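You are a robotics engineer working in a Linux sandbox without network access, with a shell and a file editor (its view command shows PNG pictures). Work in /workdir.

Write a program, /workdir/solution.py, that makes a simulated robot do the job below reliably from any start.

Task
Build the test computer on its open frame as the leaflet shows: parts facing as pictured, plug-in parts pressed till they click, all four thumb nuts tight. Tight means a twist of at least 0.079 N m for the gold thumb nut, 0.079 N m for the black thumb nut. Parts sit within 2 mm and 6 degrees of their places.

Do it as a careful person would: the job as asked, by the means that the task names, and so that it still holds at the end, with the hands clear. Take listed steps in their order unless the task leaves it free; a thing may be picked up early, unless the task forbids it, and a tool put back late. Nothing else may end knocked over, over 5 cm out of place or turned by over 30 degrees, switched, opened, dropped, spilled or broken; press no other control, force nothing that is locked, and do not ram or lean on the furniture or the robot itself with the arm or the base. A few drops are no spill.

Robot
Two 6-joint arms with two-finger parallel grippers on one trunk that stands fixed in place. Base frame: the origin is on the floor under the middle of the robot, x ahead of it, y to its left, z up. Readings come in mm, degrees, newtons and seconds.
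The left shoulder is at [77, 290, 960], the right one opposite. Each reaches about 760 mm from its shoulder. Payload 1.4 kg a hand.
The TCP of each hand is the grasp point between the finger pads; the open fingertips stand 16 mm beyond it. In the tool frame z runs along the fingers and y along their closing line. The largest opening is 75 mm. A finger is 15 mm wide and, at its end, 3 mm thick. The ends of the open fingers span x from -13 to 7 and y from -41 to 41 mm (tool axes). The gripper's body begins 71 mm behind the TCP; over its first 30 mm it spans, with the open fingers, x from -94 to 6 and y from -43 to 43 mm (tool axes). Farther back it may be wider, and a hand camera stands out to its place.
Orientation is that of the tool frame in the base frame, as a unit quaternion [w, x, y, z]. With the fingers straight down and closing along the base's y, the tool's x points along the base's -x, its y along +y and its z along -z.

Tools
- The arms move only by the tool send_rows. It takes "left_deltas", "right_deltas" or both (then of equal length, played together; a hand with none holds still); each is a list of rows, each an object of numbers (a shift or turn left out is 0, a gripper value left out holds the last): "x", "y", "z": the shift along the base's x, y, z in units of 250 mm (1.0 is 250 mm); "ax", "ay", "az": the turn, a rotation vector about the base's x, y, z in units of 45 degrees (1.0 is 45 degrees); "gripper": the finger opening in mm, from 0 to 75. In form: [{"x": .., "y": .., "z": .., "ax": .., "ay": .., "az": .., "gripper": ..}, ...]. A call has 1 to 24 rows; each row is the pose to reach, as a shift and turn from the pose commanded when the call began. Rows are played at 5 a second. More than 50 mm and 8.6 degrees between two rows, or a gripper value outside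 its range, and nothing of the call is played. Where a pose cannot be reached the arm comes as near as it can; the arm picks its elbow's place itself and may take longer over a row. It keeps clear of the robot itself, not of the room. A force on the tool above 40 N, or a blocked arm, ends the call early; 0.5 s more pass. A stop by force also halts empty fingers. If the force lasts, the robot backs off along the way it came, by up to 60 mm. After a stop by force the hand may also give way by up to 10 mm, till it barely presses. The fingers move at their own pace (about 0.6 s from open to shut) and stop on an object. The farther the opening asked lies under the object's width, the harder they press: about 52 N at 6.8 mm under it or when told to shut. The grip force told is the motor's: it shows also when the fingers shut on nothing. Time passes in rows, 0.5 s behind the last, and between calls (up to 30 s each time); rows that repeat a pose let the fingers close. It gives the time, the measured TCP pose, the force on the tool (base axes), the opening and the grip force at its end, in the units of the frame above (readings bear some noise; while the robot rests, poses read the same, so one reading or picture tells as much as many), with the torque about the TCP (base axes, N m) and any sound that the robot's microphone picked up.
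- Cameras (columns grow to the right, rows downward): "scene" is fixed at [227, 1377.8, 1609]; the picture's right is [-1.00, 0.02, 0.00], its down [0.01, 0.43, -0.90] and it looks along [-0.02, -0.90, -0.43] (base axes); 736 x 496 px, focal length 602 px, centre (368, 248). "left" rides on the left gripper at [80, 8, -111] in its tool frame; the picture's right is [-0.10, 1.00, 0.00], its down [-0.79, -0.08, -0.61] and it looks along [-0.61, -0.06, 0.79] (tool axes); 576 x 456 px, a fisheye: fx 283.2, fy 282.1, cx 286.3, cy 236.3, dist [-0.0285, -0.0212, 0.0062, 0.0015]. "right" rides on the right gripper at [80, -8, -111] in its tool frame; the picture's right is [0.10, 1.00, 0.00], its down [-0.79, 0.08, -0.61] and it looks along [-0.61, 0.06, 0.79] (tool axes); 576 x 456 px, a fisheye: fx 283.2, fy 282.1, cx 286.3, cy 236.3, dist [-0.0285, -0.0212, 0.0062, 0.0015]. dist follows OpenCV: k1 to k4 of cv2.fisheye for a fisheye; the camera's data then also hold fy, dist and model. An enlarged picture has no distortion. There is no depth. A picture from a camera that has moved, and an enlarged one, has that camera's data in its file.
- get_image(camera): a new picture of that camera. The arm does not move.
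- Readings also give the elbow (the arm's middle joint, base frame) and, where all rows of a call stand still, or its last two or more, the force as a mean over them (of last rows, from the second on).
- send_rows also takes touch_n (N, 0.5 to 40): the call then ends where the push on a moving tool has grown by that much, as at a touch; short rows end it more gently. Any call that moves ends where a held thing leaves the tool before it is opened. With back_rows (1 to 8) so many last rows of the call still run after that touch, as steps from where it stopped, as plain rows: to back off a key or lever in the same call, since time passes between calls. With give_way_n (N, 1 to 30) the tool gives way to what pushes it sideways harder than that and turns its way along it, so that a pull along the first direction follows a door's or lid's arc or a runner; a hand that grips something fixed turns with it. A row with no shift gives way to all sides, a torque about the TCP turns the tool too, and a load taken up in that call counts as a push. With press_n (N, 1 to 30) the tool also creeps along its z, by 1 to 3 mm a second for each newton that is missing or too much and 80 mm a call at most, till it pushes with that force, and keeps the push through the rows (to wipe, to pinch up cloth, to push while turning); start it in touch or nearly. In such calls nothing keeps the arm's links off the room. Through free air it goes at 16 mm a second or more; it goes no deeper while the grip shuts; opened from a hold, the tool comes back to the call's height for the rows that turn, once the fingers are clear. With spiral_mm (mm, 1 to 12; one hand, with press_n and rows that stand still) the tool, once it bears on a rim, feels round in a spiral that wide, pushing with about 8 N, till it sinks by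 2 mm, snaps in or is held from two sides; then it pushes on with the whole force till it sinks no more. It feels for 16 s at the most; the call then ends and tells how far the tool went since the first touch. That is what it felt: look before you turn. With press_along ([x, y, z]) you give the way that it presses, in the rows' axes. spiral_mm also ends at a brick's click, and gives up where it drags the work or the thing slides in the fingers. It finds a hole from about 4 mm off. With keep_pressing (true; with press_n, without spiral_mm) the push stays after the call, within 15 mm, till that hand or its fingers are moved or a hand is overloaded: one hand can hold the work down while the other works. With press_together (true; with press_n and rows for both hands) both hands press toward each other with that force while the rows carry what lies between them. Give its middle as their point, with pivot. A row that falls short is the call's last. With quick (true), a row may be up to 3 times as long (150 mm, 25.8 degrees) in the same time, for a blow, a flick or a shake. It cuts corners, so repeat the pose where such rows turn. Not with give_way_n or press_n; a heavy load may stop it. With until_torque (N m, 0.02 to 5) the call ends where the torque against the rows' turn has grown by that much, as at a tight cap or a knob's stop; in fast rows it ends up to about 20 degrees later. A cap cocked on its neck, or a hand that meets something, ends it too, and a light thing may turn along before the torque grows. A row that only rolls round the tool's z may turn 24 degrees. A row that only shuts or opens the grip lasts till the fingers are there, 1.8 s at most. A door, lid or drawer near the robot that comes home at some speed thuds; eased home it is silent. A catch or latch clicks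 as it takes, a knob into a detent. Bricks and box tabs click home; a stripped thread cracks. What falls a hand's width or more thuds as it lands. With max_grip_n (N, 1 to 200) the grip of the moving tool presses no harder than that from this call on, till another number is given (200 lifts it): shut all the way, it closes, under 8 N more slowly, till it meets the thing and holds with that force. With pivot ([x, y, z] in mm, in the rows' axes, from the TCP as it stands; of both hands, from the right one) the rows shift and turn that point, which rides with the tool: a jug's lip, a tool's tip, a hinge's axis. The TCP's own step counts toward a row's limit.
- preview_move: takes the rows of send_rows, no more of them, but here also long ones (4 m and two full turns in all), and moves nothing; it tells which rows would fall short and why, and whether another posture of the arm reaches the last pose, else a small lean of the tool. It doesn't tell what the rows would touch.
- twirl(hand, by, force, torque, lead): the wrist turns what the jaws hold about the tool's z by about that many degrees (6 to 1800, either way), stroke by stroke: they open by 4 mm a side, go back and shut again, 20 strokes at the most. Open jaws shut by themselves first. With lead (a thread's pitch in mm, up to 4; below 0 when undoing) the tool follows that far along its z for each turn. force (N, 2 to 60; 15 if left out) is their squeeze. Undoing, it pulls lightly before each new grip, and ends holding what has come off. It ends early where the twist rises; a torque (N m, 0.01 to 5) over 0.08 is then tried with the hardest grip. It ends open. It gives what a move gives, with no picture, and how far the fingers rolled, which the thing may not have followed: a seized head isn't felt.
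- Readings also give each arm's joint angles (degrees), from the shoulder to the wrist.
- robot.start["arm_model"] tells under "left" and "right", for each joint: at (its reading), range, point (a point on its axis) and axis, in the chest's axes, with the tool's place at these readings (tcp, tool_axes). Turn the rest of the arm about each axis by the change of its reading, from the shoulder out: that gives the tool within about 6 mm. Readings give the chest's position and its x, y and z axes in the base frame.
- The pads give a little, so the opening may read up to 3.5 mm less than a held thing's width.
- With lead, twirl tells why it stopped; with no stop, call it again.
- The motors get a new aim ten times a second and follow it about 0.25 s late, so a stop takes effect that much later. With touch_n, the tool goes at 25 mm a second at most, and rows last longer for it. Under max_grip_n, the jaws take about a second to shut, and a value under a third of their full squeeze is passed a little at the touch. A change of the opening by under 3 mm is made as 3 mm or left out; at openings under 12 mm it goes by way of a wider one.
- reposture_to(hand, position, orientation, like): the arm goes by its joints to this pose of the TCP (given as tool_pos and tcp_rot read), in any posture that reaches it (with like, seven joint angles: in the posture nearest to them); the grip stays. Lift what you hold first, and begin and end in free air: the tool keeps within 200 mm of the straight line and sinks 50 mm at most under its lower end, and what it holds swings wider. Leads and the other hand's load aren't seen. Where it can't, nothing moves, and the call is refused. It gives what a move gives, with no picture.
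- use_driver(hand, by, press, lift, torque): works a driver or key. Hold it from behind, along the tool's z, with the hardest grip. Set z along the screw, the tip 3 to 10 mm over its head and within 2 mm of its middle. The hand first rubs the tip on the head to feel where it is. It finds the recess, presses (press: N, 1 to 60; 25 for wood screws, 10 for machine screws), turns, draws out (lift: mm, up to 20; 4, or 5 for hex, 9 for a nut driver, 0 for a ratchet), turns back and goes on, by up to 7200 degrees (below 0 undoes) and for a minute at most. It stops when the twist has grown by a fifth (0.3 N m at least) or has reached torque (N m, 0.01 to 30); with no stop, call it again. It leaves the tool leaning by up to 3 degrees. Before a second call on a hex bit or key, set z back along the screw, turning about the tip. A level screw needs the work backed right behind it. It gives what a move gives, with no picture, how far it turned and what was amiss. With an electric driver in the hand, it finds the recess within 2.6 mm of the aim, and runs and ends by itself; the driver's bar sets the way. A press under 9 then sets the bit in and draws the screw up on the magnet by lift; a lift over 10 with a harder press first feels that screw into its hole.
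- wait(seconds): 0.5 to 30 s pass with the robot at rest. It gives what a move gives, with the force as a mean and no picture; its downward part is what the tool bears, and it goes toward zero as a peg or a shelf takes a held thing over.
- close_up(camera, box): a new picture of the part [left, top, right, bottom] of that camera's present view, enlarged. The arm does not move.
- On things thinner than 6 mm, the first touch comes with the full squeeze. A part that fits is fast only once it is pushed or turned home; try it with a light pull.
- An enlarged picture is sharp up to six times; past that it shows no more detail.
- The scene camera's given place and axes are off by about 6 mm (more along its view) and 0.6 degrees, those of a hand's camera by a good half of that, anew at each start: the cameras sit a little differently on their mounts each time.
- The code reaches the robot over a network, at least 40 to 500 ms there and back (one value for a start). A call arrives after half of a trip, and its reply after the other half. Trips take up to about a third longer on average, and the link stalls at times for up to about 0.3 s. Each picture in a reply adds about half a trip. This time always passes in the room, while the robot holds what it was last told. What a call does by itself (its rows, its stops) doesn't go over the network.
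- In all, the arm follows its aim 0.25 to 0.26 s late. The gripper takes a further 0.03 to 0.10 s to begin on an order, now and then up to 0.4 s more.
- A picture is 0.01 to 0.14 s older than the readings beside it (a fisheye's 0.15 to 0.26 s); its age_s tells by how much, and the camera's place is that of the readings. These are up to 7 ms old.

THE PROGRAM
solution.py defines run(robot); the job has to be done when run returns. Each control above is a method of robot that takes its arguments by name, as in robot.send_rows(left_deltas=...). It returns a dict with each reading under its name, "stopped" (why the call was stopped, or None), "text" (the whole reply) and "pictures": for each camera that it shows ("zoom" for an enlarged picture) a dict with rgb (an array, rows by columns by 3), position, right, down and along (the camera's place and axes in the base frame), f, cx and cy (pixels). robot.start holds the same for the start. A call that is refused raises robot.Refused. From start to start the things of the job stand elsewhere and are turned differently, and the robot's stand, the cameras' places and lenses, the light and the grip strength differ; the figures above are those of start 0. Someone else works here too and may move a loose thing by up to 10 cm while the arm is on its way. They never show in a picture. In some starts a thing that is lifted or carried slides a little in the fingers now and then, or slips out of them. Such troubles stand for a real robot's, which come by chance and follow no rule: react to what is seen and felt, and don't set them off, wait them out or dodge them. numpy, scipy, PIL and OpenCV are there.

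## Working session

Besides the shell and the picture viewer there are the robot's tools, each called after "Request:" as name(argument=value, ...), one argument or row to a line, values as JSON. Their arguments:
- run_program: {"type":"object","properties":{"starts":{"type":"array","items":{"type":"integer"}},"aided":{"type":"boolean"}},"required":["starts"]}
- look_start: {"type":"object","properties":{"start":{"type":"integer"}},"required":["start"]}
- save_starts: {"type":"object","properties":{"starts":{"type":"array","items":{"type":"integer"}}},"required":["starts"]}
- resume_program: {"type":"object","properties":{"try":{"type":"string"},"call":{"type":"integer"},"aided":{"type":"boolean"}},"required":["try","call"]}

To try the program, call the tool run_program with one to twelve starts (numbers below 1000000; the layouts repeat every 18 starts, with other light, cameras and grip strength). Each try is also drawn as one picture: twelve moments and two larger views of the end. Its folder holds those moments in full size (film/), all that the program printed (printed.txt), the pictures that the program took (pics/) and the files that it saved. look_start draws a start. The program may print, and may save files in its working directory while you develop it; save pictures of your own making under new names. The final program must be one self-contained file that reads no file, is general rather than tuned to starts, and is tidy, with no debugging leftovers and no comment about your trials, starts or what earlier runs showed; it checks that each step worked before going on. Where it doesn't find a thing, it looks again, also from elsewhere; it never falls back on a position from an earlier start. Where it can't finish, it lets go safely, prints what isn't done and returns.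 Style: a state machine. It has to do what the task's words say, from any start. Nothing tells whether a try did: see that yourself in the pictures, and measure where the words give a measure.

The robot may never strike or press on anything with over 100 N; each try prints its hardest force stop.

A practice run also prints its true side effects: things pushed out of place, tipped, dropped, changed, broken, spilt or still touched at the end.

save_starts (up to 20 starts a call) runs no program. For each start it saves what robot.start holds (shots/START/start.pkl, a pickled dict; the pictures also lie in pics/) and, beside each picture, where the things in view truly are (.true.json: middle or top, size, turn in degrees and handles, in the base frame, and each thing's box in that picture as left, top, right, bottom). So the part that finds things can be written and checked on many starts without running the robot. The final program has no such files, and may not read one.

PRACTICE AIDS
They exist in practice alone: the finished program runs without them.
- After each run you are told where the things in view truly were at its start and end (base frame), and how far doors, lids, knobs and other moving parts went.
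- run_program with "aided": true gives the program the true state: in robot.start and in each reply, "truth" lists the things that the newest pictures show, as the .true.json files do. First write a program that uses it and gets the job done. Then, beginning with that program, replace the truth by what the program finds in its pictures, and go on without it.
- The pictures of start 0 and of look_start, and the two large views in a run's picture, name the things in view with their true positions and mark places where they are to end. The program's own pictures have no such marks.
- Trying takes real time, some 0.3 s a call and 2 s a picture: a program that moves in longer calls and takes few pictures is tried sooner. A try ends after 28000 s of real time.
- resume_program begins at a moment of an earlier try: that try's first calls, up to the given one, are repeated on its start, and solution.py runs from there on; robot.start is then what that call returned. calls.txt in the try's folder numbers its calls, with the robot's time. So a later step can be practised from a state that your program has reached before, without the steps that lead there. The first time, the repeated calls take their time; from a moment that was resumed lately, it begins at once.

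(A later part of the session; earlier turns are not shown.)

```bash
cd /workdir; cp -r src old/src_1945
sed -n 130,526p src/h_plan.py
```

```text
def backed(distance):
    """The step of a hand back along its fingers."""
    return pose((0, 0, -distance))


class Grasps:
    """Tool poses in a thing's own frame, with the widths that the fingers meet, a cost and the widest finger gap for each."""

    def __init__(self, frames, widths, costs, rooms=None):
        self.frames, self.widths, self.costs = np.array(frames), np.array(widths, float), np.array(costs, float)
        self.rooms = np.full(len(self.costs), 2) if rooms is None else np.array(rooms)

    def some(self, chosen):
        return Grasps(self.frames[chosen], self.widths[chosen], self.costs[chosen], self.rooms[chosen])


def grasps_at(pinch, kind):
    """Frame, width and cost of the ways to put the pads on two faces."""
    face, half = pinch.face, pinch.size / 2
    pad = np.array([(x, z) for z in np.arange(0.5, 27, 1.0) for x in np.arange(6.1, -5.9 - 0.87 * z, -1.0)])
    anchors = [np.zeros(2)] + [sign * half * axis * 0.7 for axis in np.eye(2)[half > 26] for sign in (1, -1)]
    for anchor, angle in itertools.product(anchors, np.radians(np.arange(0, 360, 15))):
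        way = np.array([math.sin(angle), -math.cos(angle)])
        behind = (half + np.sign(way) * anchor) / (np.abs(way) + 1e-9)
        entry = int(behind[1] <= behind[0])
        for bite, flip in itertools.product(pinch.bites, (1, -1)):
            axes = np.c_[np.cross(flip * pinch.across, way @ face), flip * pinch.across, way @ face]
            tip = anchor + way * ((bite - 6.3 * abs(way[1 - entry])) / abs(way[entry]) - behind[entry])
            touching = tip + np.outer(pad[:, 0], face @ axes[:, 0]) - np.outer(pad[:, 1], way)
            touching = touching[(np.abs(touching) <= half).all(1)]
            if bite < pinch.size[entry] + 3 and len(touching) >= 30:
                arm = norm(face @ (kind.centre - pinch.middle) - touching.mean(0))
                cost = (36 + 0.12 * arm * min(kind.weight, 4.0) + 0.25 * arm) / math.sqrt(min(len(touching), 300)) - 2.0
                yield pose(pinch.middle + (tip - TIP * way) @ face, axes), pinch.width, cost


def own_rooms(shape, frames, widths):
    """For each grasp, the widest of the finger gaps with which the hand slips over a shape; -1 for none."""
    rooms = np.full(len(frames), -1)
    for grade, finger_gap in enumerate(Relief.GAPS):
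        good = np.flatnonzero(rooms == grade - 1)
        for back in (0, 12, 26, 45):
            points = GLOVE.at(frames[good] @ backed(back), np.minimum(widths[good] + 2 * finger_gap, 75))
            owner, spot = np.nonzero(((points > shape.low - 8) & (points < shape.high + 8)).all(-1))
            touch = [shape.distance(points[owner[part], spot[part]]) < 0.4 + 2.0 * GLOVE.extras[spot[part]]
                     for part in np.array_split(np.arange(len(owner)), len(owner) // 5000 + 1)]
            good = np.delete(good, owner[np.concatenate(touch)])
        rooms[good] = grade
    return rooms


@functools.lru_cache(maxsize=None)
def grasps_of(kind):
    """The grasps that the hand can slip over the thing along its fingers."""
    grasps = Grasps(*zip(*(grasp for pinch in kind.pinches for grasp in grasps_at(pinch, kind))))
    grasps.rooms = own_rooms(kind.shape, grasps.frames, grasps.widths)
    return grasps.some(grasps.rooms >= 0)


def one_grasp(kind, frame, width):
    return Grasps([frame], [width], [0.0], np.maximum(own_rooms(kind.shape, frame[None], np.array([width])), 0))


def hands_apart(first, second):
    """Whether two hands keep clear of each other, for all pairs out of two sets of grasps."""
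    grid, corner, step = hand_field()
    result = np.zeros((len(first.frames), len(second.frames)), bool)
    points = GLOVE.at(second.frames, second.widths + 14, slice(None, None, 3))
    for k, (frame, width) in enumerate(zip(first.frames, first.widths)):
        local = apply(inverse(frame), points)
        local[..., 1] = np.abs(local[..., 1]) - (width / 2 + 7) * (local[..., 2] > -66)
        cells = np.clip(np.rint((local - corner) / step), 0, np.array(grid.shape) - 1).astype(int)
        result[k] = (grid[tuple(np.moveaxis(cells, -1, 0))] > 7.0 + 3.0 * GLOVE.extras[::3]).all(1)
    return result


@functools.lru_cache(maxsize=None)
def hand_field():
    """Distances from a shut hand on a grid."""
    corner, step = np.array([-140.0, -60.0, -240.0]), 4.0
    cells = np.stack(np.meshgrid(np.arange(72), np.arange(40), np.arange(76), indexing="ij"), -1)
    shape = hand_shape(0.0)
    return np.array([shape.distance(corner + step * layer.reshape(-1, 3)) for layer in cells]).reshape(72, 40, 76), corner, step


# ---------------------------------------------------------------------- routes

SHALLOWER = np.array([0.0, 1.5, 3.0])


class Move:
    """What to do next with a thing: the arm, its grasp, the thing's pose and the opening to come or go with."""

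    def __init__(self, action, arm, grasp, width, place, opening, cost, shift=None):
        self.action, self.arm, self.grasp, self.width = action, arm, grasp, width
        self.place, self.opening, self.cost, self.shift = place, opening, cost, shift


def towed(thing, point, shift, steps=6):
    """The poses of a thing on the bench while one of its points is moved along."""
    frames, frame, gyration = [], thing.pose, 0.57 * thing.shape.radius
    for k in range(steps):
        arm = (point + k * shift / steps - apply(frame, thing.kind.centre)) * (1, 1, 0)
        swing = math.degrees(np.cross(arm, shift / steps)[2] / (arm @ arm + gyration ** 2))
        frame = shifted(turned_about(frame, point + k * shift / steps, rz(swing)), shift / steps)
        frames.append(frame)
    return np.array(frames)


class Planner:
    """Finds the cheapest way to bring a thing to a goal, regrasping it on the bench or in the air where needed."""

    REGRASP, HANDOVER = 12.0, 10.0

    def __init__(self, scene):
        self.scene, self.arms = scene, scene.arms

    def reach_costs(self, arm, tools, relief):
        """How awkward tool poses are for an arm; infinite where it can't take them."""
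        q = arm.calibration.roughly(tools)
        room = leeway(q)
        wrist, camera = np.moveaxis(placed(tools, np.array([-WRIST_TO_TCP, (95.0, 0.0, -120.0)])), -2, 0)
        good = (room > 1.0) & (wrist[:, 0] > 170) & (camera[:, 0] > 200)
        good[good] = relief.under(arm.chain.motors(tools[good], q[good]))
        return np.where(good, 16.0 / (np.maximum(room, 0) + 2.0) + (np.maximum(60.0 - q[..., 2], 0) / 14) ** 2, np.inf)

    def standing_costs(self, grasps, places, relief, upright=1.0, care=1.0, steep=0.4):
        """Cost and finger room for each place, arm and grasp, for a thing that is taken or left from above."""
        tools = places[:, None] @ grasps.frames
        costs = np.full((len(places), 2, len(grasps.frames)), np.inf)
        where = np.nonzero(tools[..., 2, 2] < -steep)
        tools = tools[where]
        above = tools.copy()
        above[:, 2, 3] += 25.0
        spare = np.array([arm.calibration.leeway(above) for arm in self.arms])
        reach = np.where(spare > -2, [self.reach_costs(arm, tools, relief) for arm in self.arms] + 0.4 * np.maximum(4 - spare, 0), np.inf)
        room = np.full(len(tools), -1)
        useful = np.isfinite(reach).any(0)
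        room[useful] = np.minimum(relief.room(tools[useful], grasps.widths[where[1]][useful]), grasps.rooms[where[1]][useful])
        tilt = np.degrees(np.arccos(-np.maximum(tools[:, 2, 2], -1)))
        costs[where[0], :, where[1]] = (care * reach + np.array([2.5, 0.8, 0.0, np.inf])[room] + upright * (tilt / 35) ** 2
                                        + (upright - 1) * (tilt / 35) ** 4).T
        rooms = np.zeros((len(places), len(grasps.frames)), int)
        rooms[where] = room
        return costs, rooms

    def taking_costs(self, grasps, places, relief, whole):
        """The same for a hand that comes and goes along its fingers. whole: the scene with the thing itself."""
        costs, rooms = self.standing_costs(grasps, places, relief, steep=0.12)
        place, index = np.nonzero(np.isfinite(costs).any(1))
        tools = places[place] @ grasps.frames[index] @ backed(STAND_OFF)
        free = whole.room(tools, grasps.widths[index] + 2 * Relief.GAPS[rooms[place, index]], 1) >= 0
        costs[place, :, index] += np.where([free & (arm.calibration.leeway(tools) > 0) for arm in self.arms], 0.0, np.inf).T
        return costs, rooms

    def free_spots(self, relief, radius, banned=None):
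        """Bare places on the mat and the trays with room for a thing: some near each arm and some near both."""
        heights = relief.plain if banned is None else np.maximum(relief.plain, banned.plain)
        space = sum(cv2.distanceTransform((np.abs(heights - floor) < 1.0).astype(np.uint8), cv2.DIST_L2, 5)[::10, ::10]
                    for floor in (BENCH_TOP, BENCH_TOP + 4.0))
        inland = relief.spaces(-1.0, np.inf)[::10, ::10]
        cells = np.argwhere((space > radius + 10) & (inland > radius + 24))
        points = np.c_[cells * 10 + Relief.CORNER, heights[::10, ::10][tuple(cells.T)]]
        distances = [np.linalg.norm(points[:, :2] - arm.chain.base[:2], axis=1) for arm in self.arms]
        roominess = (3.0 * np.minimum(space - radius, 35) + 1.5 * np.minimum(inland - radius, 90))[tuple(cells.T)]
        chosen = [spaced(points, np.argsort(1.5 * np.abs(distance - 380) - roominess + 0.25 * np.abs(points[:, 1])), 60.0, count)
                  for distance, count in zip([*distances, np.maximum(*distances)], (4, 4, 3))]
        return points[np.unique(np.concatenate(chosen)).astype(int)]

    def bench_places(self, kind, relief, rests, banned=None):
        spots = self.free_spots(relief, 0.8 * kind.shape.radius, banned)
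        return np.array([pose(spot, rz(yaw)) @ rest for spot in spots for rest in rests for yaw in range(0, 360, 45)]).reshape(-1, 4, 4)

    def air_places(self, kind):
        count = 400
        random = np.random.default_rng(1)
        places = np.tile(np.eye(4), (count, 1, 1))
        places[:, :3, :3] = Rotation.random(count, random_state=1).as_matrix()
        middles = random.uniform((370, -50, 935), (470, 50, 965), (count, 3))
        places[:, :3, 3] = middles - places[:, :3, :3] @ kind.shape.middle
        return places

    def air_costs(self, grasps, places, relief):
        """Cost for each place, arm and grasp of holding a thing in the air with the hand on its own side."""
        tools = places[:, None] @ grasps.frames
        costs = np.full((len(places), 2, len(grasps.frames)), np.inf)
        for k, arm in enumerate(self.arms):
            where = np.nonzero((tools[..., 2, 2] < -0.15) & (arm.chain.mirror * tools[..., 1, 2] < -0.1))
            costs[where[0], k, where[1]] = self.reach_costs(arm, tools[where], relief) + 1.0 + tools[where][:, 2, 2] + np.where(
                arm.calibration.leeway(tools[where] @ backed(STAND_OFF)) > 3, 0, np.inf)
        return costs

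    def plan(self, thing, goal, shunned=()):
        """The next move for a thing on the bench or in a hand, or None."""
        grasps = grasps_of(thing.kind)
        if thing.hand is None:
            start, rooms = self.taking_costs(grasps, self.scene.grounded(thing)[None], self.scene.relief(thing), self.scene.relief())
            start = start[0] + grasps.costs + self.penalties(grasps, shunned)
        else:
            held = [one_grasp(thing.kind, inverse(thing.local) @ backed(back), thing.width) for back in SHALLOWER]
            grasps = Grasps(*(np.concatenate([getattr(each, field) for each in (*held, grasps)]) for field in vars(grasps)))
            grasps.costs[:len(held)] = np.inf
            start = np.full((2, len(grasps.frames)), np.inf)
            start[self.arms.index(thing.hand), :len(held)] = SHALLOWER ** 2
        if not np.isfinite(start).any():
            return None
        stations = [("deliver", *goal.options(self, thing, grasps))]
        ahead = {"deliver": stations[0][2]}
        if (start + ahead["deliver"].min(0, initial=np.inf)).min() > start.min() + goal.good_enough:
            stations += self.detours(thing, grasps, start, ahead, shunned)
        totals = [ahead[action] + start for action, *_ in stations]
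        choice = int(np.argmin([total.min(initial=np.inf) for total in totals]))
        if not np.isfinite(totals[choice]).any():
            return None
        action, places, _, leaving = stations[choice]
        place, side, index = np.unravel_index(totals[choice].argmin(), totals[choice].shape)
        cost, width = totals[choice].min(), grasps.widths[index]
        if thing.hand is None:
            return Move("pick", self.arms[side], grasps.frames[index], width, thing.pose, width + 2 * Relief.GAPS[rooms[0, index]], cost)
        if action == "hand_over":
            index = leaving[place, side, index]
            width = grasps.widths[index]
            return Move(action, self.arms[1 - side], grasps.frames[index], width, places[place], width + 16, cost)
        return Move(action, self.arms[side], grasps.frames[index], width, places[place], width + 2 * Relief.GAPS[leaving[place, index]], cost)

    def penalties(self, grasps, shunned):
        """Makes grasps dearer that are like ones that have failed."""
        result = np.zeros((2, len(grasps.frames)))
        for arm, frame in shunned:
            near = np.linalg.norm(grasps.frames[:, :3, 3] - frame[:3, 3], axis=1) < 12
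            result[self.arms.index(arm)] += 3.0 * (near & (np.einsum("kij,ij->k", grasps.frames[:, :3, :3], frame[:3, :3]) > 2.9))
        return result

    def detours(self, thing, grasps, start, ahead, shunned):
        """Adds the costs to the goal by way of the bench and of the other hand."""
        kind, relief = thing.kind, self.scene.relief(thing)
        taking = grasps.costs + self.penalties(grasps, shunned)
        firm, leaning = kind.stands
        spots = self.bench_places(kind, relief, firm + leaning)
        standing, rooms = self.taking_costs(grasps, spots, relief, relief)
        after = np.arange(len(spots)).reshape(-1, len(firm + leaning), 8)
        after[:, len(firm):] = after[:, :1]
        meetings = self.air_places(kind)
        holding = self.air_costs(grasps, meetings, relief) if kind.shape.radius > 25 else np.zeros((0, 2, len(grasps.frames)))
        partners = np.zeros(holding.shape, int)
        apart = hands_apart(grasps, grasps) if len(holding) else None
        value = ahead["deliver"].min(0, initial=np.inf)
        for _ in range(4):
            ahead["put_down"] = standing + (standing + taking + value).min((1, 2), keepdims=True)[after.ravel()] + self.REGRASP
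            ahead["hand_over"] = np.full(holding.shape, np.inf)
            for place, side in itertools.product(range(len(holding)), (0, 1)):
                onward = holding[place, 1 - side] + taking[1 - side] + value[1 - side]
                givers, takers = np.flatnonzero(np.isfinite(holding[place, side])), np.flatnonzero(np.isfinite(onward))
                if len(givers) and len(takers):
                    pairs = np.where(apart[np.ix_(givers, takers)], onward[takers], np.inf)
                    ahead["hand_over"][place, side, givers] = holding[place, side, givers] + pairs.min(1) + self.HANDOVER
                    partners[place, side, givers] = takers[pairs.argmin(1)]
            value = np.min([costs.min(0, initial=np.inf) for costs in ahead.values()], axis=0)
            if np.isfinite(start + value).any():
                break
        return [("put_down", spots, standing, rooms), ("hand_over", meetings, holding, partners)]

    def prod(self, thing, attempt):
        """The arm, the tool's pose on a standing part and the opening for pressing on its top."""
        size, crown = np.ptp(thing.shape.corners, axis=0)[:2], thing.kind.crown
        along, across = np.eye(3)[np.argsort(-size)]
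        tips, touches = SHUT_TIPS, []
        tilts = [np.eye(3), *(turn(axis * angle) for axis in (along, across) for angle in range(-40, 41, 10) if angle)]
        for tilt, closing in itertools.product(tilts, (along, -along, across, -across)):
            axes = tilt @ np.c_[np.cross(closing, -UP), closing, -UP]
            touching = tips[tips @ axes[2] < (tips @ axes[2]).min() + 0.1]
            spread = size.max() > 40 and abs(axes[:, 1] @ along) > 0.999
            wobble = (size.min() < 20 < size.max() / 2) * (12.5 - np.ptp(touching @ axes.T @ across)) * (0.2 + 0.1 * norm(crown[:2]))
            touches.append((pose(crown - axes @ touching.mean(0), axes), 0.35 * size.max() * spread, wobble))
        touches = Grasps(*zip(*touches))
        costs = self.standing_costs(touches, raised(thing.pose, 5.0)[None], self.scene.relief(), 3.0)[0][0] + touches.costs
        if not np.isfinite(costs).any():
            raise Trouble(f"the top of the {thing.name} is out of reach")
        for side, index in np.argwhere(np.isfinite(costs)):
            arm, frame = self.arms[side], touches.frames[index]
            strength = arm.strength(arm.calibration.exact(thing.pose @ frame), apply(inverse(frame), crown))
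            costs[side, index] += max(36.0 + 4 * attempt - strength, 0.0) * (0.3 + 0.3 * attempt)
        side, index = np.unravel_index(costs.argmin(), costs.shape)
        return self.arms[side], touches.frames[index], touches.widths[index]

    def vantage(self, arm, thing):
        """The way to a pose from which an idle hand's camera sees a held part from the side, or None."""
        holder, mount, lens, relief = thing.hand, arm.calibration.mount, arm.lens, self.scene.relief()
        foot = apply(thing.pose, (*thing.shape.middle[:2], thing.shape.low[2] + 10.0))
        hands = [hand_axes(yaw, pitch) for yaw in range(-150, 151, 15) for pitch in (-5, 10, 25)]
        tools = np.array([pose(foot - axes @ apply(mount, (0, 0, far)), axes) for axes in hands for far in (240, 290, 340)])
        eyes, points = tools @ mount, GLOVE.at(tools, np.full(len(tools), 75.0))
        costs = self.reach_costs(arm, tools, relief) + np.linalg.norm(eyes[:, :3, 3] - foot, axis=1) / 100
        costs -= 8 * np.abs(eyes[:, :3, 2] @ holder.tool[:3, 1])
        apart = (placed(tools, -WRIST_TO_TCP[None])[:, 0, 1] - apply(holder.tool, -WRIST_TO_TCP)[1]) * arm.chain.mirror
        costs[(apart < 115) | (eyes[:, 0, 3] < 230) | ~relief.clear(points, np.full(points.shape[1], 5))] = np.inf
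        rated = []
        for k in np.argsort(costs)[:min(np.isfinite(costs).sum(), 30)]:
            if min(hand_shape(75.0).distance(apply(inverse(raised(holder.tool, up)), points[k, ::2])).min() for up in (-25, 25, 75)) > 20:
                lens.eye = eyes[k]
                rated.append((costs[k] - 8 * self.scene.exposure(lens, thing), k))
        for _, k in sorted(rated)[:3]:
            with contextlib.suppress(Trouble):
                return self.way(arm, arm.calibration.exact(tools[k]))

    # ---- drawing the frame nearer

    def berth(self):
        """Where the frame is handiest: between the trays, near the bench's edge, toward the left arm."""
        bench, frame = self.scene.bench.pose, self.scene.computer.pose
        square = rz(wrap(heading(bench) - heading(frame), 90)) @ frame[:3, :3]
        reach = np.abs(self.scene.computer.kind.shape.corners @ (bench[:3, :3].T @ square).T).max(0)
        x = max(BENCH_X[0] + reach[0] + 6.0, apply(inverse(bench), (430, 0, 0))[0])
        right, left = RACK_AT[1] + 120 + reach[1], -104 - reach[1]
        return pose(apply(bench, (x, max(left - 18.0, (left + right) / 2), 0)), square)

    @staticmethod
    def remoteness(frame, berth):
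        away = (frame - berth)[:2, 3]
        return math.hypot(away[0], 0.6 * away[1]) + 1.2 * max(gap(frame, berth)[1] - 3.0, 0.0)

    def lane(self, berth, margin):
        """A block over the ground that the frame covers on its way."""
        corners = np.vstack([apply(frame, self.scene.computer.kind.shape.corners) for frame in (self.scene.computer.pose, berth)])
        corners = np.vstack([corners[:, :2] + margin * rz(angle)[:2, 0] for angle in range(0, 360, 45)])
        return Shape([prism(corners[ConvexHull(corners).vertices], (BENCH_TOP - 10, BENCH_TOP + 200), None, sharp=False)])

    def reserved(self):
        """The strip beside the rack, if a flat fan is yet to be tipped up there."""
        strip = Shape([box((-130, 130), (-250, -100), (0, 100), None, pose(RACK_AT), sharp=False)])
        return [(strip, self.scene.bench.pose) for fan in self.scene.named("fan") if fan.local is not None and lean(fan.pose) > 60]

    def pull(self, berth):
        """The pull at a stud that brings the frame nearest to its berth, or None."""
        computer, relief = self.scene.computer, self.scene.relief(self.scene.computer)
        rim = sheet([(-103, -123, 0), (103, -123, 0), (103, 123, 0), (-103, 123, 0)], 4.0)
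        feet = oblong((-94, 94), (-112, 112), 0)
        grasps = grasps_of(computer.kind)
        standing, _ = self.standing_costs(grasps, computer.pose[None], self.scene.relief())

        def distance(frame):
            return self.remoteness(frame, berth)

        pulls = []
        for stud, length, angle in itertools.product(STUDS, (15, 25, 35, 50, 65), range(0, 360, 15)):
            shift = length * rz(angle)[:, 0]
            frames = towed(computer, apply(computer.pose, (*stud, 0)), shift)
            if (distance(frames[-1]) < distance(computer.pose) - 6 and relief.heights(placed(frames[1:], rim)).max() < BENCH_TOP + 1
                    and relief.heights(placed(frames, feet)).min() > BENCH_TOP - 1):
                own = np.linalg.norm(grasps.frames[:, :2, 3] - stud, axis=1) < 40
                ends = np.array([shifted(tool, shift) for tool in computer.pose @ grasps.frames])
                costs = standing[0] + grasps.costs + [np.where(own, self.reach_costs(arm, ends, relief), np.inf) for arm in self.arms]
                side, k = np.unravel_index(costs.argmin(), costs.shape)
                cost = distance(frames[-1]) + costs.min()
                pulls.append(Move("draw", self.arms[side], grasps.frames[k], grasps.widths[k], frames[-1], 22.0, cost, shift))
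        return min((move for move in pulls if np.isfinite(move.cost)), key=lambda move: move.cost, default=None)

    # ---- ways through the air

    def lifted(self, arm, q, height, aside):
        """Joint positions on the way up to a height, as far as the joints allow, and out from beside the other hand."""
        tool = arm.calibration.tool(Posture(q, np.zeros(6)))
        near = gap(tool, self.arms[arm is self.arms[0]].tool)[0] < 220
        shift = np.array([0.0, near * aside * arm.chain.mirror, max(height - tool[2, 3], 0.0)])
        return [q] if norm(shift) < 2 else [q, *arm.line(tool, shifted(tool, shift))]

    def passes(self, arm, first, last, relief):
        """Whether the hand and its load get from one posture to another with room to spare."""
        count = math.ceil(np.abs(last - first).max() / 1.5) + 1
        path = np.linspace(first, last, count + 1)
        tools = np.array([arm.calibration.tool(Posture(q, np.zeros(6))) for q in path])
        points = GLOVE.at(tools, np.full(len(tools), arm.opening))
        if arm.load is not None:
            points = np.concatenate([points, placed(tools @ arm.load.local, arm.load.kind.skin)], axis=1)
        if not (relief.clear(points, np.full(points.shape[1], 5)) & relief.under(arm.chain.motors(tools, path))).all():
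            return False
        other = self.arms[arm is self.arms[0]]
        obstacles = [(hand_shape(75.0), other.tool)] + ([(other.load.shape, other.load.pose)] if other.load else [])
        for shape, frame in obstacles:
            local = apply(inverse(frame), points[:, ::2].reshape(-1, 3))
            local = local[np.linalg.norm(local - shape.middle, axis=1) < shape.radius + 12]
            if len(local) and shape.distance(local).min() < 6.0:
                return False
        return True

    def way(self, arm, q):
        """Joint positions that lead to q: up, across and down."""
        relief = self.scene.relief()
        for aside, height in itertools.product((0, 60, 130), BENCH_TOP + np.r_[40:160:20, 160:330:35]):
            rise, fall = self.lifted(arm, arm.goal, height, aside), self.lifted(arm, q, height, aside)
            for between in ([], [arm.resting]):
                stops = [rise[-1], *between, fall[-1]]
                if (not between or height > BENCH_TOP + 220) and all(self.passes(arm, a, b, relief) for a, b in zip(stops, stops[1:])):
                    return rise[1:] + between + fall[::-1]
        raise Trouble(f"no free way for the {arm.side} arm")
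```

```bash
cd /workdir; sed -n 1,330p src/i_skills.py
```

```text
# ---------------------------------------------------------------------- goals

class Seat:
    """Where a part belongs. rim: how far above it the part meets its socket. early: how far above it to let go.
    lee: how far toward the near side to come down, so as to pass a tall neighbour."""

    good_enough = 10.0

    def __init__(self, computer, name, local, rim, way="laid", early=0.0, lee=0.0):
        self.computer, self.name, self.local, self.rim, self.early, self.lee = computer, name, local, rim, early, lee
        self.screwed, self.plugged = way == "screwed", way == "plugged"
        self.forces = () if early else (6, 12, 18, 23, 27) if self.plugged else (5,)
        self.snug, self.fast, self.presses = False, False, 0

    def poses(self, kind):
        count = 24 if kind.repeats > 4 else kind.repeats
        return np.array([self.computer.pose @ self.local @ pose(axes=rz(360 * k / count)) for k in range(count)])

    def options(self, planner, thing, grasps):
        """The poses that count as seated, with the cost and finger room for each arm and grasp."""
        places = self.poses(thing.kind)
        released = np.array([raised(place, 3.5 if self.screwed else self.early) for place in places])
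        relief = planner.scene.relief(thing, extra=[(thing.shape, released[0])])
        costs, rooms = planner.standing_costs(grasps, released, relief, 3.0, 2.0)
        if self.screwed:
            turning = np.maximum.accumulate([np.roll(costs, steps, axis=0) for steps in range(7)])
            costs = np.minimum(turning[6], turning[3] + 8.0)
        return places, costs, rooms


class Aside:
    """Any free place on the bench outside a banned region."""

    good_enough = 40.0

    def __init__(self, banned):
        self.banned = banned

    def options(self, planner, thing, grasps):
        relief = planner.scene.relief(thing)
        places = planner.bench_places(thing.kind, relief, thing.kind.stands[0], self.banned)
        costs, rooms = planner.taking_costs(grasps, places, relief, relief)
        return places, costs + 6.0 * (places[:, 2, 2] < 0.9)[:, None, None], rooms


def seats(computer):
    """The leaflet's steps in their order."""
    def on_board(x, y, z):
        return pose(np.add(BOARD_ON_FRAME, (x, y, z)))

    x, y = CPU_AT
    steps = [("mainboard", on_board(0, 0, 0), 9.3),
             *(("gold nut", on_board(-HOLE_SPREAD, side * HOLE_SPREAD, 0), 7.7, "screwed", 8.5) for side in (1, -1)),
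             ("processor", on_board(x, y, 3.8), 2.0),
             ("contact frame", on_board(x, y, 5.9), 13.7),
             ("heat sink", on_board(-13, 53, 1), 3.8, "plugged"),
             *(("black nut", on_board(x, y + side * STUD_SPREAD, 12.9), 6.7, "screwed", 6.5) for side in (1, -1)),
             ("power module", on_board(-4, -76, 1), 9.9, "plugged"),
             *(("memory", on_board(slot, 0, 1), 5.9, "plugged") for slot in (-44, -63)),
             ("cooler", on_board(x, y, 7.6), 5.3, "plugged"),
             ("fan", on_board(x + CRADLE_AT[0], y, 7.6 + CRADLE_AT[2] + 40), 18.0, "plugged", 10.0, 6.0),
             ("button", pose((-62, -99, PLATE_TOP)), 5.2, "plugged"),
             ("drive", pose((35, -101, PLATE_TOP + 1)), 21.0, "plugged"),
             ("card", on_board(16, 76, 1), 9.3, "plugged")]
    return [Seat(computer, *step) for step in steps]


# --------------------------------------------------------------------- skills

OUTLOOKS = (((400, 430, 1000), 10, 5), ((400, 150, 1000), -20, 5), ((500, 130, 990), -25, 20), ((520, 380, 990), -15, 20))
NOOKS = (((370, 300, 950), 0, -12), ((600, 220, 935), -10, 30), ((370, 150, 945), -45, -8), ((570, 70, 935), -30, 30),
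         ((400, 400, 945), 45, 0), ((600, 400, 935), 10, 30))


class Skills:
    """What the hands can do, each with a check that it worked."""

    def __init__(self, scene):
        self.scene, self.planner, self.arms = scene, Planner(scene), scene.arms

    # ---- moving and looking

    def other(self, arm):
        return self.arms[arm is self.arms[0]]

    def travel(self, arm, q):
        arm.watching = False
        if self.scene.bench.local is None or not arm.oriented:
            arm.follow([q])
        else:
            arm.follow(self.planner.way(arm, q), 40.0 if arm.load is None else 30.0)

    def go(self, arm, tool):
        self.travel(arm, within_range(arm.calibration.exact(tool)))

    def park(self, arm):
        if np.abs(arm.goal - arm.resting).max() > 1.0:
            self.travel(arm, arm.resting)

    def make_way(self, arm):
        """Sends the other arm out of the way."""
        self.park(self.other(arm))

    def look_from(self, arm, outlook, first=False):
        (x, y, z), yaw, pitch = outlook
        mirror = arm.chain.mirror
        self.make_way(arm)
        if self.scene.bench.local is not None:
            ground = self.scene.relief().maps[-1].take(Relief.cells(np.array([x, y * mirror])))
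            z = max(z, ground + 45.0 + 2.0 * (0 if arm.load is None else arm.load.shape.radius))
        self.travel(arm, within_range(arm.chain.joints(pose((x, y * mirror, z), hand_axes(yaw * mirror, pitch)))))
        if arm.load is None and arm.opening < 70:
            arm.grip(75)
        if not arm.oriented:
            self.scene.calibrate(arm)
        if first:
            self.scene.orient(arm)
        if arm.oriented:
            self.scene.scan(arm)

    def look_over(self, thing, swing):
        """Scans the surroundings of the place where a thing was lost with the nearer hand."""
        point = thing.last[:3, 3]
        arm = min(self.arms, key=lambda arm: norm((point - arm.chain.base)[:2]))
        way = (point - arm.chain.base) * (1, 1, 0)
        x, y, _ = arm.chain.base + unit(way) * np.clip(norm(way), 330, 500)
        yaw, pitch = math.degrees(math.atan2(way[1], way[0])) + swing, np.interp(norm(way), (420, 600), (5, 22))
        self.look_from(arm, ((max(x, 330), y * arm.chain.mirror, BENCH_TOP + 195), yaw * arm.chain.mirror, pitch))
        if thing.local is None:
            self.scene.look_back(arm, thing)

    def get_clear(self, arm):
        """Brings a hand up out of whatever it was at, and finds out whether it still holds its load."""
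        if arm.load is not None:
            arm.grip(0)
            if arm.opening < arm.load.width - 4.5:
                self.lose(arm)
        if arm.load is None and 3 < arm.opening < 70:
            arm.grip(arm.opening + 5)
        inward = unit((arm.chain.base - arm.tool[:3, 3]) * (1, 1, 0))
        for way in (UP, -arm.tool[:3, 2], unit(UP + inward)) if arm.tool[2, 3] < BENCH_TOP + 185 else ():
            with contextlib.suppress(Trouble):
                return arm.slide(shifted(arm.tool, 45.0 * way), 8.0)

    def lay_down(self, arm):
        """Leaves a held thing on a free place, as it lies best or else as it is held."""
        thing = arm.load
        move = self.planner.plan(thing, Aside(None))
        if move is None or move.action == "hand_over":
            spots = self.planner.free_spots(self.scene.relief(), thing.shape.radius)
            spot = min(spots, key=lambda spot: norm(spot - arm.chain.base), default=thing.middle * (1, 1, 0) + BENCH_TOP * UP)
            lowest = apply(thing.pose, thing.shape.corners)[:, 2].min()
            place = shifted(thing.pose, spot - (*thing.middle[:2], lowest))
            move = Move("put_down", arm, inverse(thing.local), thing.width, place, thing.width + 12, 0.0)
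        self.put_down(move)

    # ---- taking and leaving

    def pick(self, move, thing):
        """Takes a thing up, unless it turns out to lie otherwise than planned."""
        arm, scene = move.arm, self.scene
        self.make_way(arm)
        arm.grip(move.opening)
        self.go(arm, thing.pose @ move.grasp @ backed(STAND_OFF))
        if not self.find_again(arm, thing):
            return
        grasp = one_grasp(thing.kind, move.grasp, move.width)
        costs, rooms = self.planner.standing_costs(grasp, scene.grounded(thing)[None], scene.relief(thing), steep=0.0)
        if not np.isfinite(costs[0, self.arms.index(arm), 0]):
            return
        if abs(move.width + 2 * Relief.GAPS[rooms[0, 0]] - move.opening) > 1:
            arm.grip(move.width + 2 * Relief.GAPS[rooms[0, 0]])
        self.close_on(arm, thing, move.grasp, move.width)
        arm.slide(raised(arm.tool, 35.0), 8.0)
        self.check_hold(arm)

    def headroom(self, thing, grasp):
        """How far to raise a grasp so that the fingers are over the thing."""
        tips = apply(thing.pose @ grasp, (0, 0, TIP))
        return max(apply(thing.pose, thing.shape.corners)[:, 2].max() - tips[2] + 18.0, 35.0)

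    def close_on(self, arm, thing, grasp, width):
        """Brings the open fingers round a thing and takes it."""
        before, near = (thing.pose @ grasp @ backed(distance) for distance in (32.0, 12.0))
        arm.follow(arm.line(arm.tool, before) + arm.line(before, near), 12.0)
        self.pinch(arm, thing, grasp, width, -10.0 * near[:3, 2])
        held = inverse(thing.pose) @ arm.tool
        square = turn(np.degrees(np.cross(held[:3, 1], grasp[:3, 1]))) if thing.kind.repeats <= 4 else np.eye(3)
        held = pose(held[:3, 3] + grasp[:3, 1] * ((grasp[:3, 3] - held[:3, 3]) @ grasp[:3, 1]), square @ held[:3, :3])
        thing.put(inverse(held), variances((1.1, 0.4, 1.0, 1.0, 1.5, 1.0)), arm)
        arm.load, thing.width = thing, width

    def pinch(self, arm, thing, grasp, width, back):
        depth, blocked = min(1.0, 0.06 * np.ptp(thing.shape.corners, axis=0).min() + 0.3), 0
        for attempt in range(7):
            arm.approach(thing.pose @ grasp, back)
            if attempt == 0 and not self.scene.look_at(arm, thing, STILL, SLIPPED if thing.hand else NUDGED):
                raise Trouble(f"the {thing.name} is not between the fingers")
            miss = (inverse(thing.pose @ grasp) @ arm.tool)[:3, 3]
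            trace("close_on miss", miss)
            if np.all(np.abs(miss) < np.array([1.5, 1.5, depth]) * (1 + 0.15 * attempt)):
                break
            if miss[2] < -4.5:
                blocked += 1
                if blocked == 3:
                    raise Trouble(f"the fingers do not get round the {thing.name}")
                above = grasp @ backed(4.0 - miss[2])
                self.settle(arm, lambda: thing.pose @ above, back)
                self.scene.look_at(arm, thing, UNSURE if thing.hand else SETTLED)
        arm.grip(0)
        trace("gripped", arm.opening, width)
        if not -4.0 < arm.opening - width < 2.5:
            arm.grip(width + 12)
            raise Trouble(f"the fingers shut to {arm.opening:.0f} mm on the {thing.name}")

    def check_hold(self, arm):
        thing = arm.load
        if arm.opening < thing.width - 4.5:
            raise Trouble(f"the {thing.name} slipped out of the fingers")

    def lose(self, arm):
        arm.load.forget()
        arm.load = None

    def let_go(self, arm, opening, spread=(1.0, 1.0, 1.0, 1.5, 1.5, 2.0)):
        thing, place = arm.load, arm.load.pose
        arm.grip(opening)
        thing.put(place, variances(spread))
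        arm.load = None

    def put_down(self, move):
        arm, thing = move.arm, move.arm.load
        self.make_way(arm)
        self.go(arm, raised(move.place, 22.0) @ inverse(thing.local))
        self.check_hold(arm)
        self.scene.look_at(arm, thing, SLIDING, SLIPPED)
        arm.approach(raised(move.place, 4.0) @ inverse(thing.local), 10.0 * UP)
        arm.slide(raised(move.place, -2.5) @ inverse(thing.local), 2.5)
        self.ease(arm)
        self.let_go(arm, move.opening)
        thing.local = settled(thing.kind, thing.local, apply(move.place, thing.shape.corners)[:, 2].min())
        arm.slide(raised(arm.tool @ backed(STAND_OFF), 3.0), 8.0)

    def hand_over(self, move, thing):
        giver, taker, scene = thing.hand, move.arm, self.scene
        self.make_way(giver)
        self.go(giver, move.place @ inverse(thing.local))
        self.check_hold(giver)
        scene.look_at(giver, thing, SLIDING, SLIPPED)
        taker.grip(move.opening)
        self.go(taker, thing.pose @ move.grasp @ backed(STAND_OFF))
        if not scene.look_at(taker, thing, UNSURE, SLIPPED):
            raise Trouble(f"the {taker.side} hand does not see the {thing.name} in the other one")
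        width = thing.width
        self.close_on(taker, thing, move.grasp, move.width)
        giver.load = None
        taker.slide(taker.tool)
        giver.grip(width + 14)
        giver.slide(giver.tool @ backed(STAND_OFF), 10.0)
        self.park(giver)
        self.check_hold(taker)

    def draw(self, move):
        """Draws the frame along by one of its studs, taking some of its weight."""
        arm, scene, frame = move.arm, self.scene, self.scene.computer
        self.make_way(arm)
        self.go(arm, raised(frame.pose @ move.grasp, 35.0))
        if not scene.look_at(arm, frame, STANDING, NUDGED):
            frame.forget()
            raise Trouble("the frame is not where it was")
        arm.grip(move.opening)
        arm.slide(raised(frame.pose @ move.grasp, 12.0))
        self.pinch(arm, frame, move.grasp, move.width, 10.0 * UP)
        start, tips = arm.tool, (0, 0, TIP - 4)
        with contextlib.suppress(Trouble):
            arm.haul(arm.line(start, shifted(start, move.shift)), 10.0 * unit(move.shift) + 8.0 * UP, tips)
        trace("drawn", move.shift, apply(arm.tool, tips) - apply(start, tips), gap(start, arm.tool), arm.force, arm.opening)
        arm.push(arm.tool, np.zeros(3), tips)
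        shift = (apply(arm.tool, tips) - apply(start, tips)) * (1, 1, 0)
        stud = min(STUDS, key=lambda stud: norm(move.grasp[:2, 3] - stud))
        frame.put(towed(frame, apply(frame.pose, (*stud, 0)), shift)[-1], variances((6, 6, 0.2, 0.1, 0.1, 5)))
        arm.grip(move.opening)
        self.withdraw(arm, 60.0)
        arm.grip(75)
        if not scene.measure(arm, scene.picture(arm), frame):
            frame.forget()

    def drag(self, move, thing):
        """Slides a thing along under the fingertips."""
        arm, tips, force = move.arm, np.array([0.0, 0.0, TIP]), 4.0 if thing.shape.radius < 20 else 6.0
        self.make_way(arm)
        arm.grip(move.opening)
        self.go(arm, raised(thing.pose @ move.grasp, 30.0))
        if not self.find_again(arm, thing):
            return
        self.settle(arm, lambda: raised(thing.pose @ move.grasp, 4.0), 10.0 * UP)
        arm.slide(raised(thing.pose @ move.grasp, -1.0), 2.5)
        arm.push(arm.tool, -force * UP, tips)
        start, end = arm.tool, move.place @ move.grasp
        end[2, 3] = start[2, 3]
        arm.haul(arm.line(start, end), force * (0.45 * unit(move.shift) - UP), tips)
        trace("dragged", move.shift, apply(arm.tool, tips) - apply(start, tips), arm.force)
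        arm.push(arm.tool, np.zeros(3), tips)
        self.withdraw(arm, 45.0)
        thing.put(move.place, variances((8, 8, 1.0, 1.5, 1.5, 10)))
        if not self.scene.look_at(arm, thing, least=0.47):
            thing.forget()

    def shove(self, move, thing):
        """Pushes a thing along from the side with the shut fingertips."""
        arm, tips = move.arm, np.array([0.0, 0.0, TIP])
        self.make_way(arm)
        arm.grip(0)
        self.go(arm, raised(thing.pose @ move.grasp, self.headroom(thing, move.grasp)))
        if not self.find_again(arm, thing):
            return
        start = thing.pose @ move.grasp
        self.settle(arm, lambda: raised(start, 12.0), 10.0 * UP)
        arm.slide(start, 4.0)
        arm.haul(arm.line(start, shifted(start, move.shift)), 1.2 * unit(move.shift), tips)
        trace("shoved", move.shift, apply(arm.tool, tips) - apply(start, tips), arm.force)
        arm.slide(shifted(arm.tool, -3.0 * unit(move.shift)), 3.0)
        self.withdraw(arm, self.headroom(thing, move.grasp) + 10.0)
        arm.grip(75)
        thing.put(move.place, variances((8, 8, 2.0, 3.0, 3.0, 10)))
        if not self.scene.look_at(arm, thing, least=0.5):
            thing.forget()
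```

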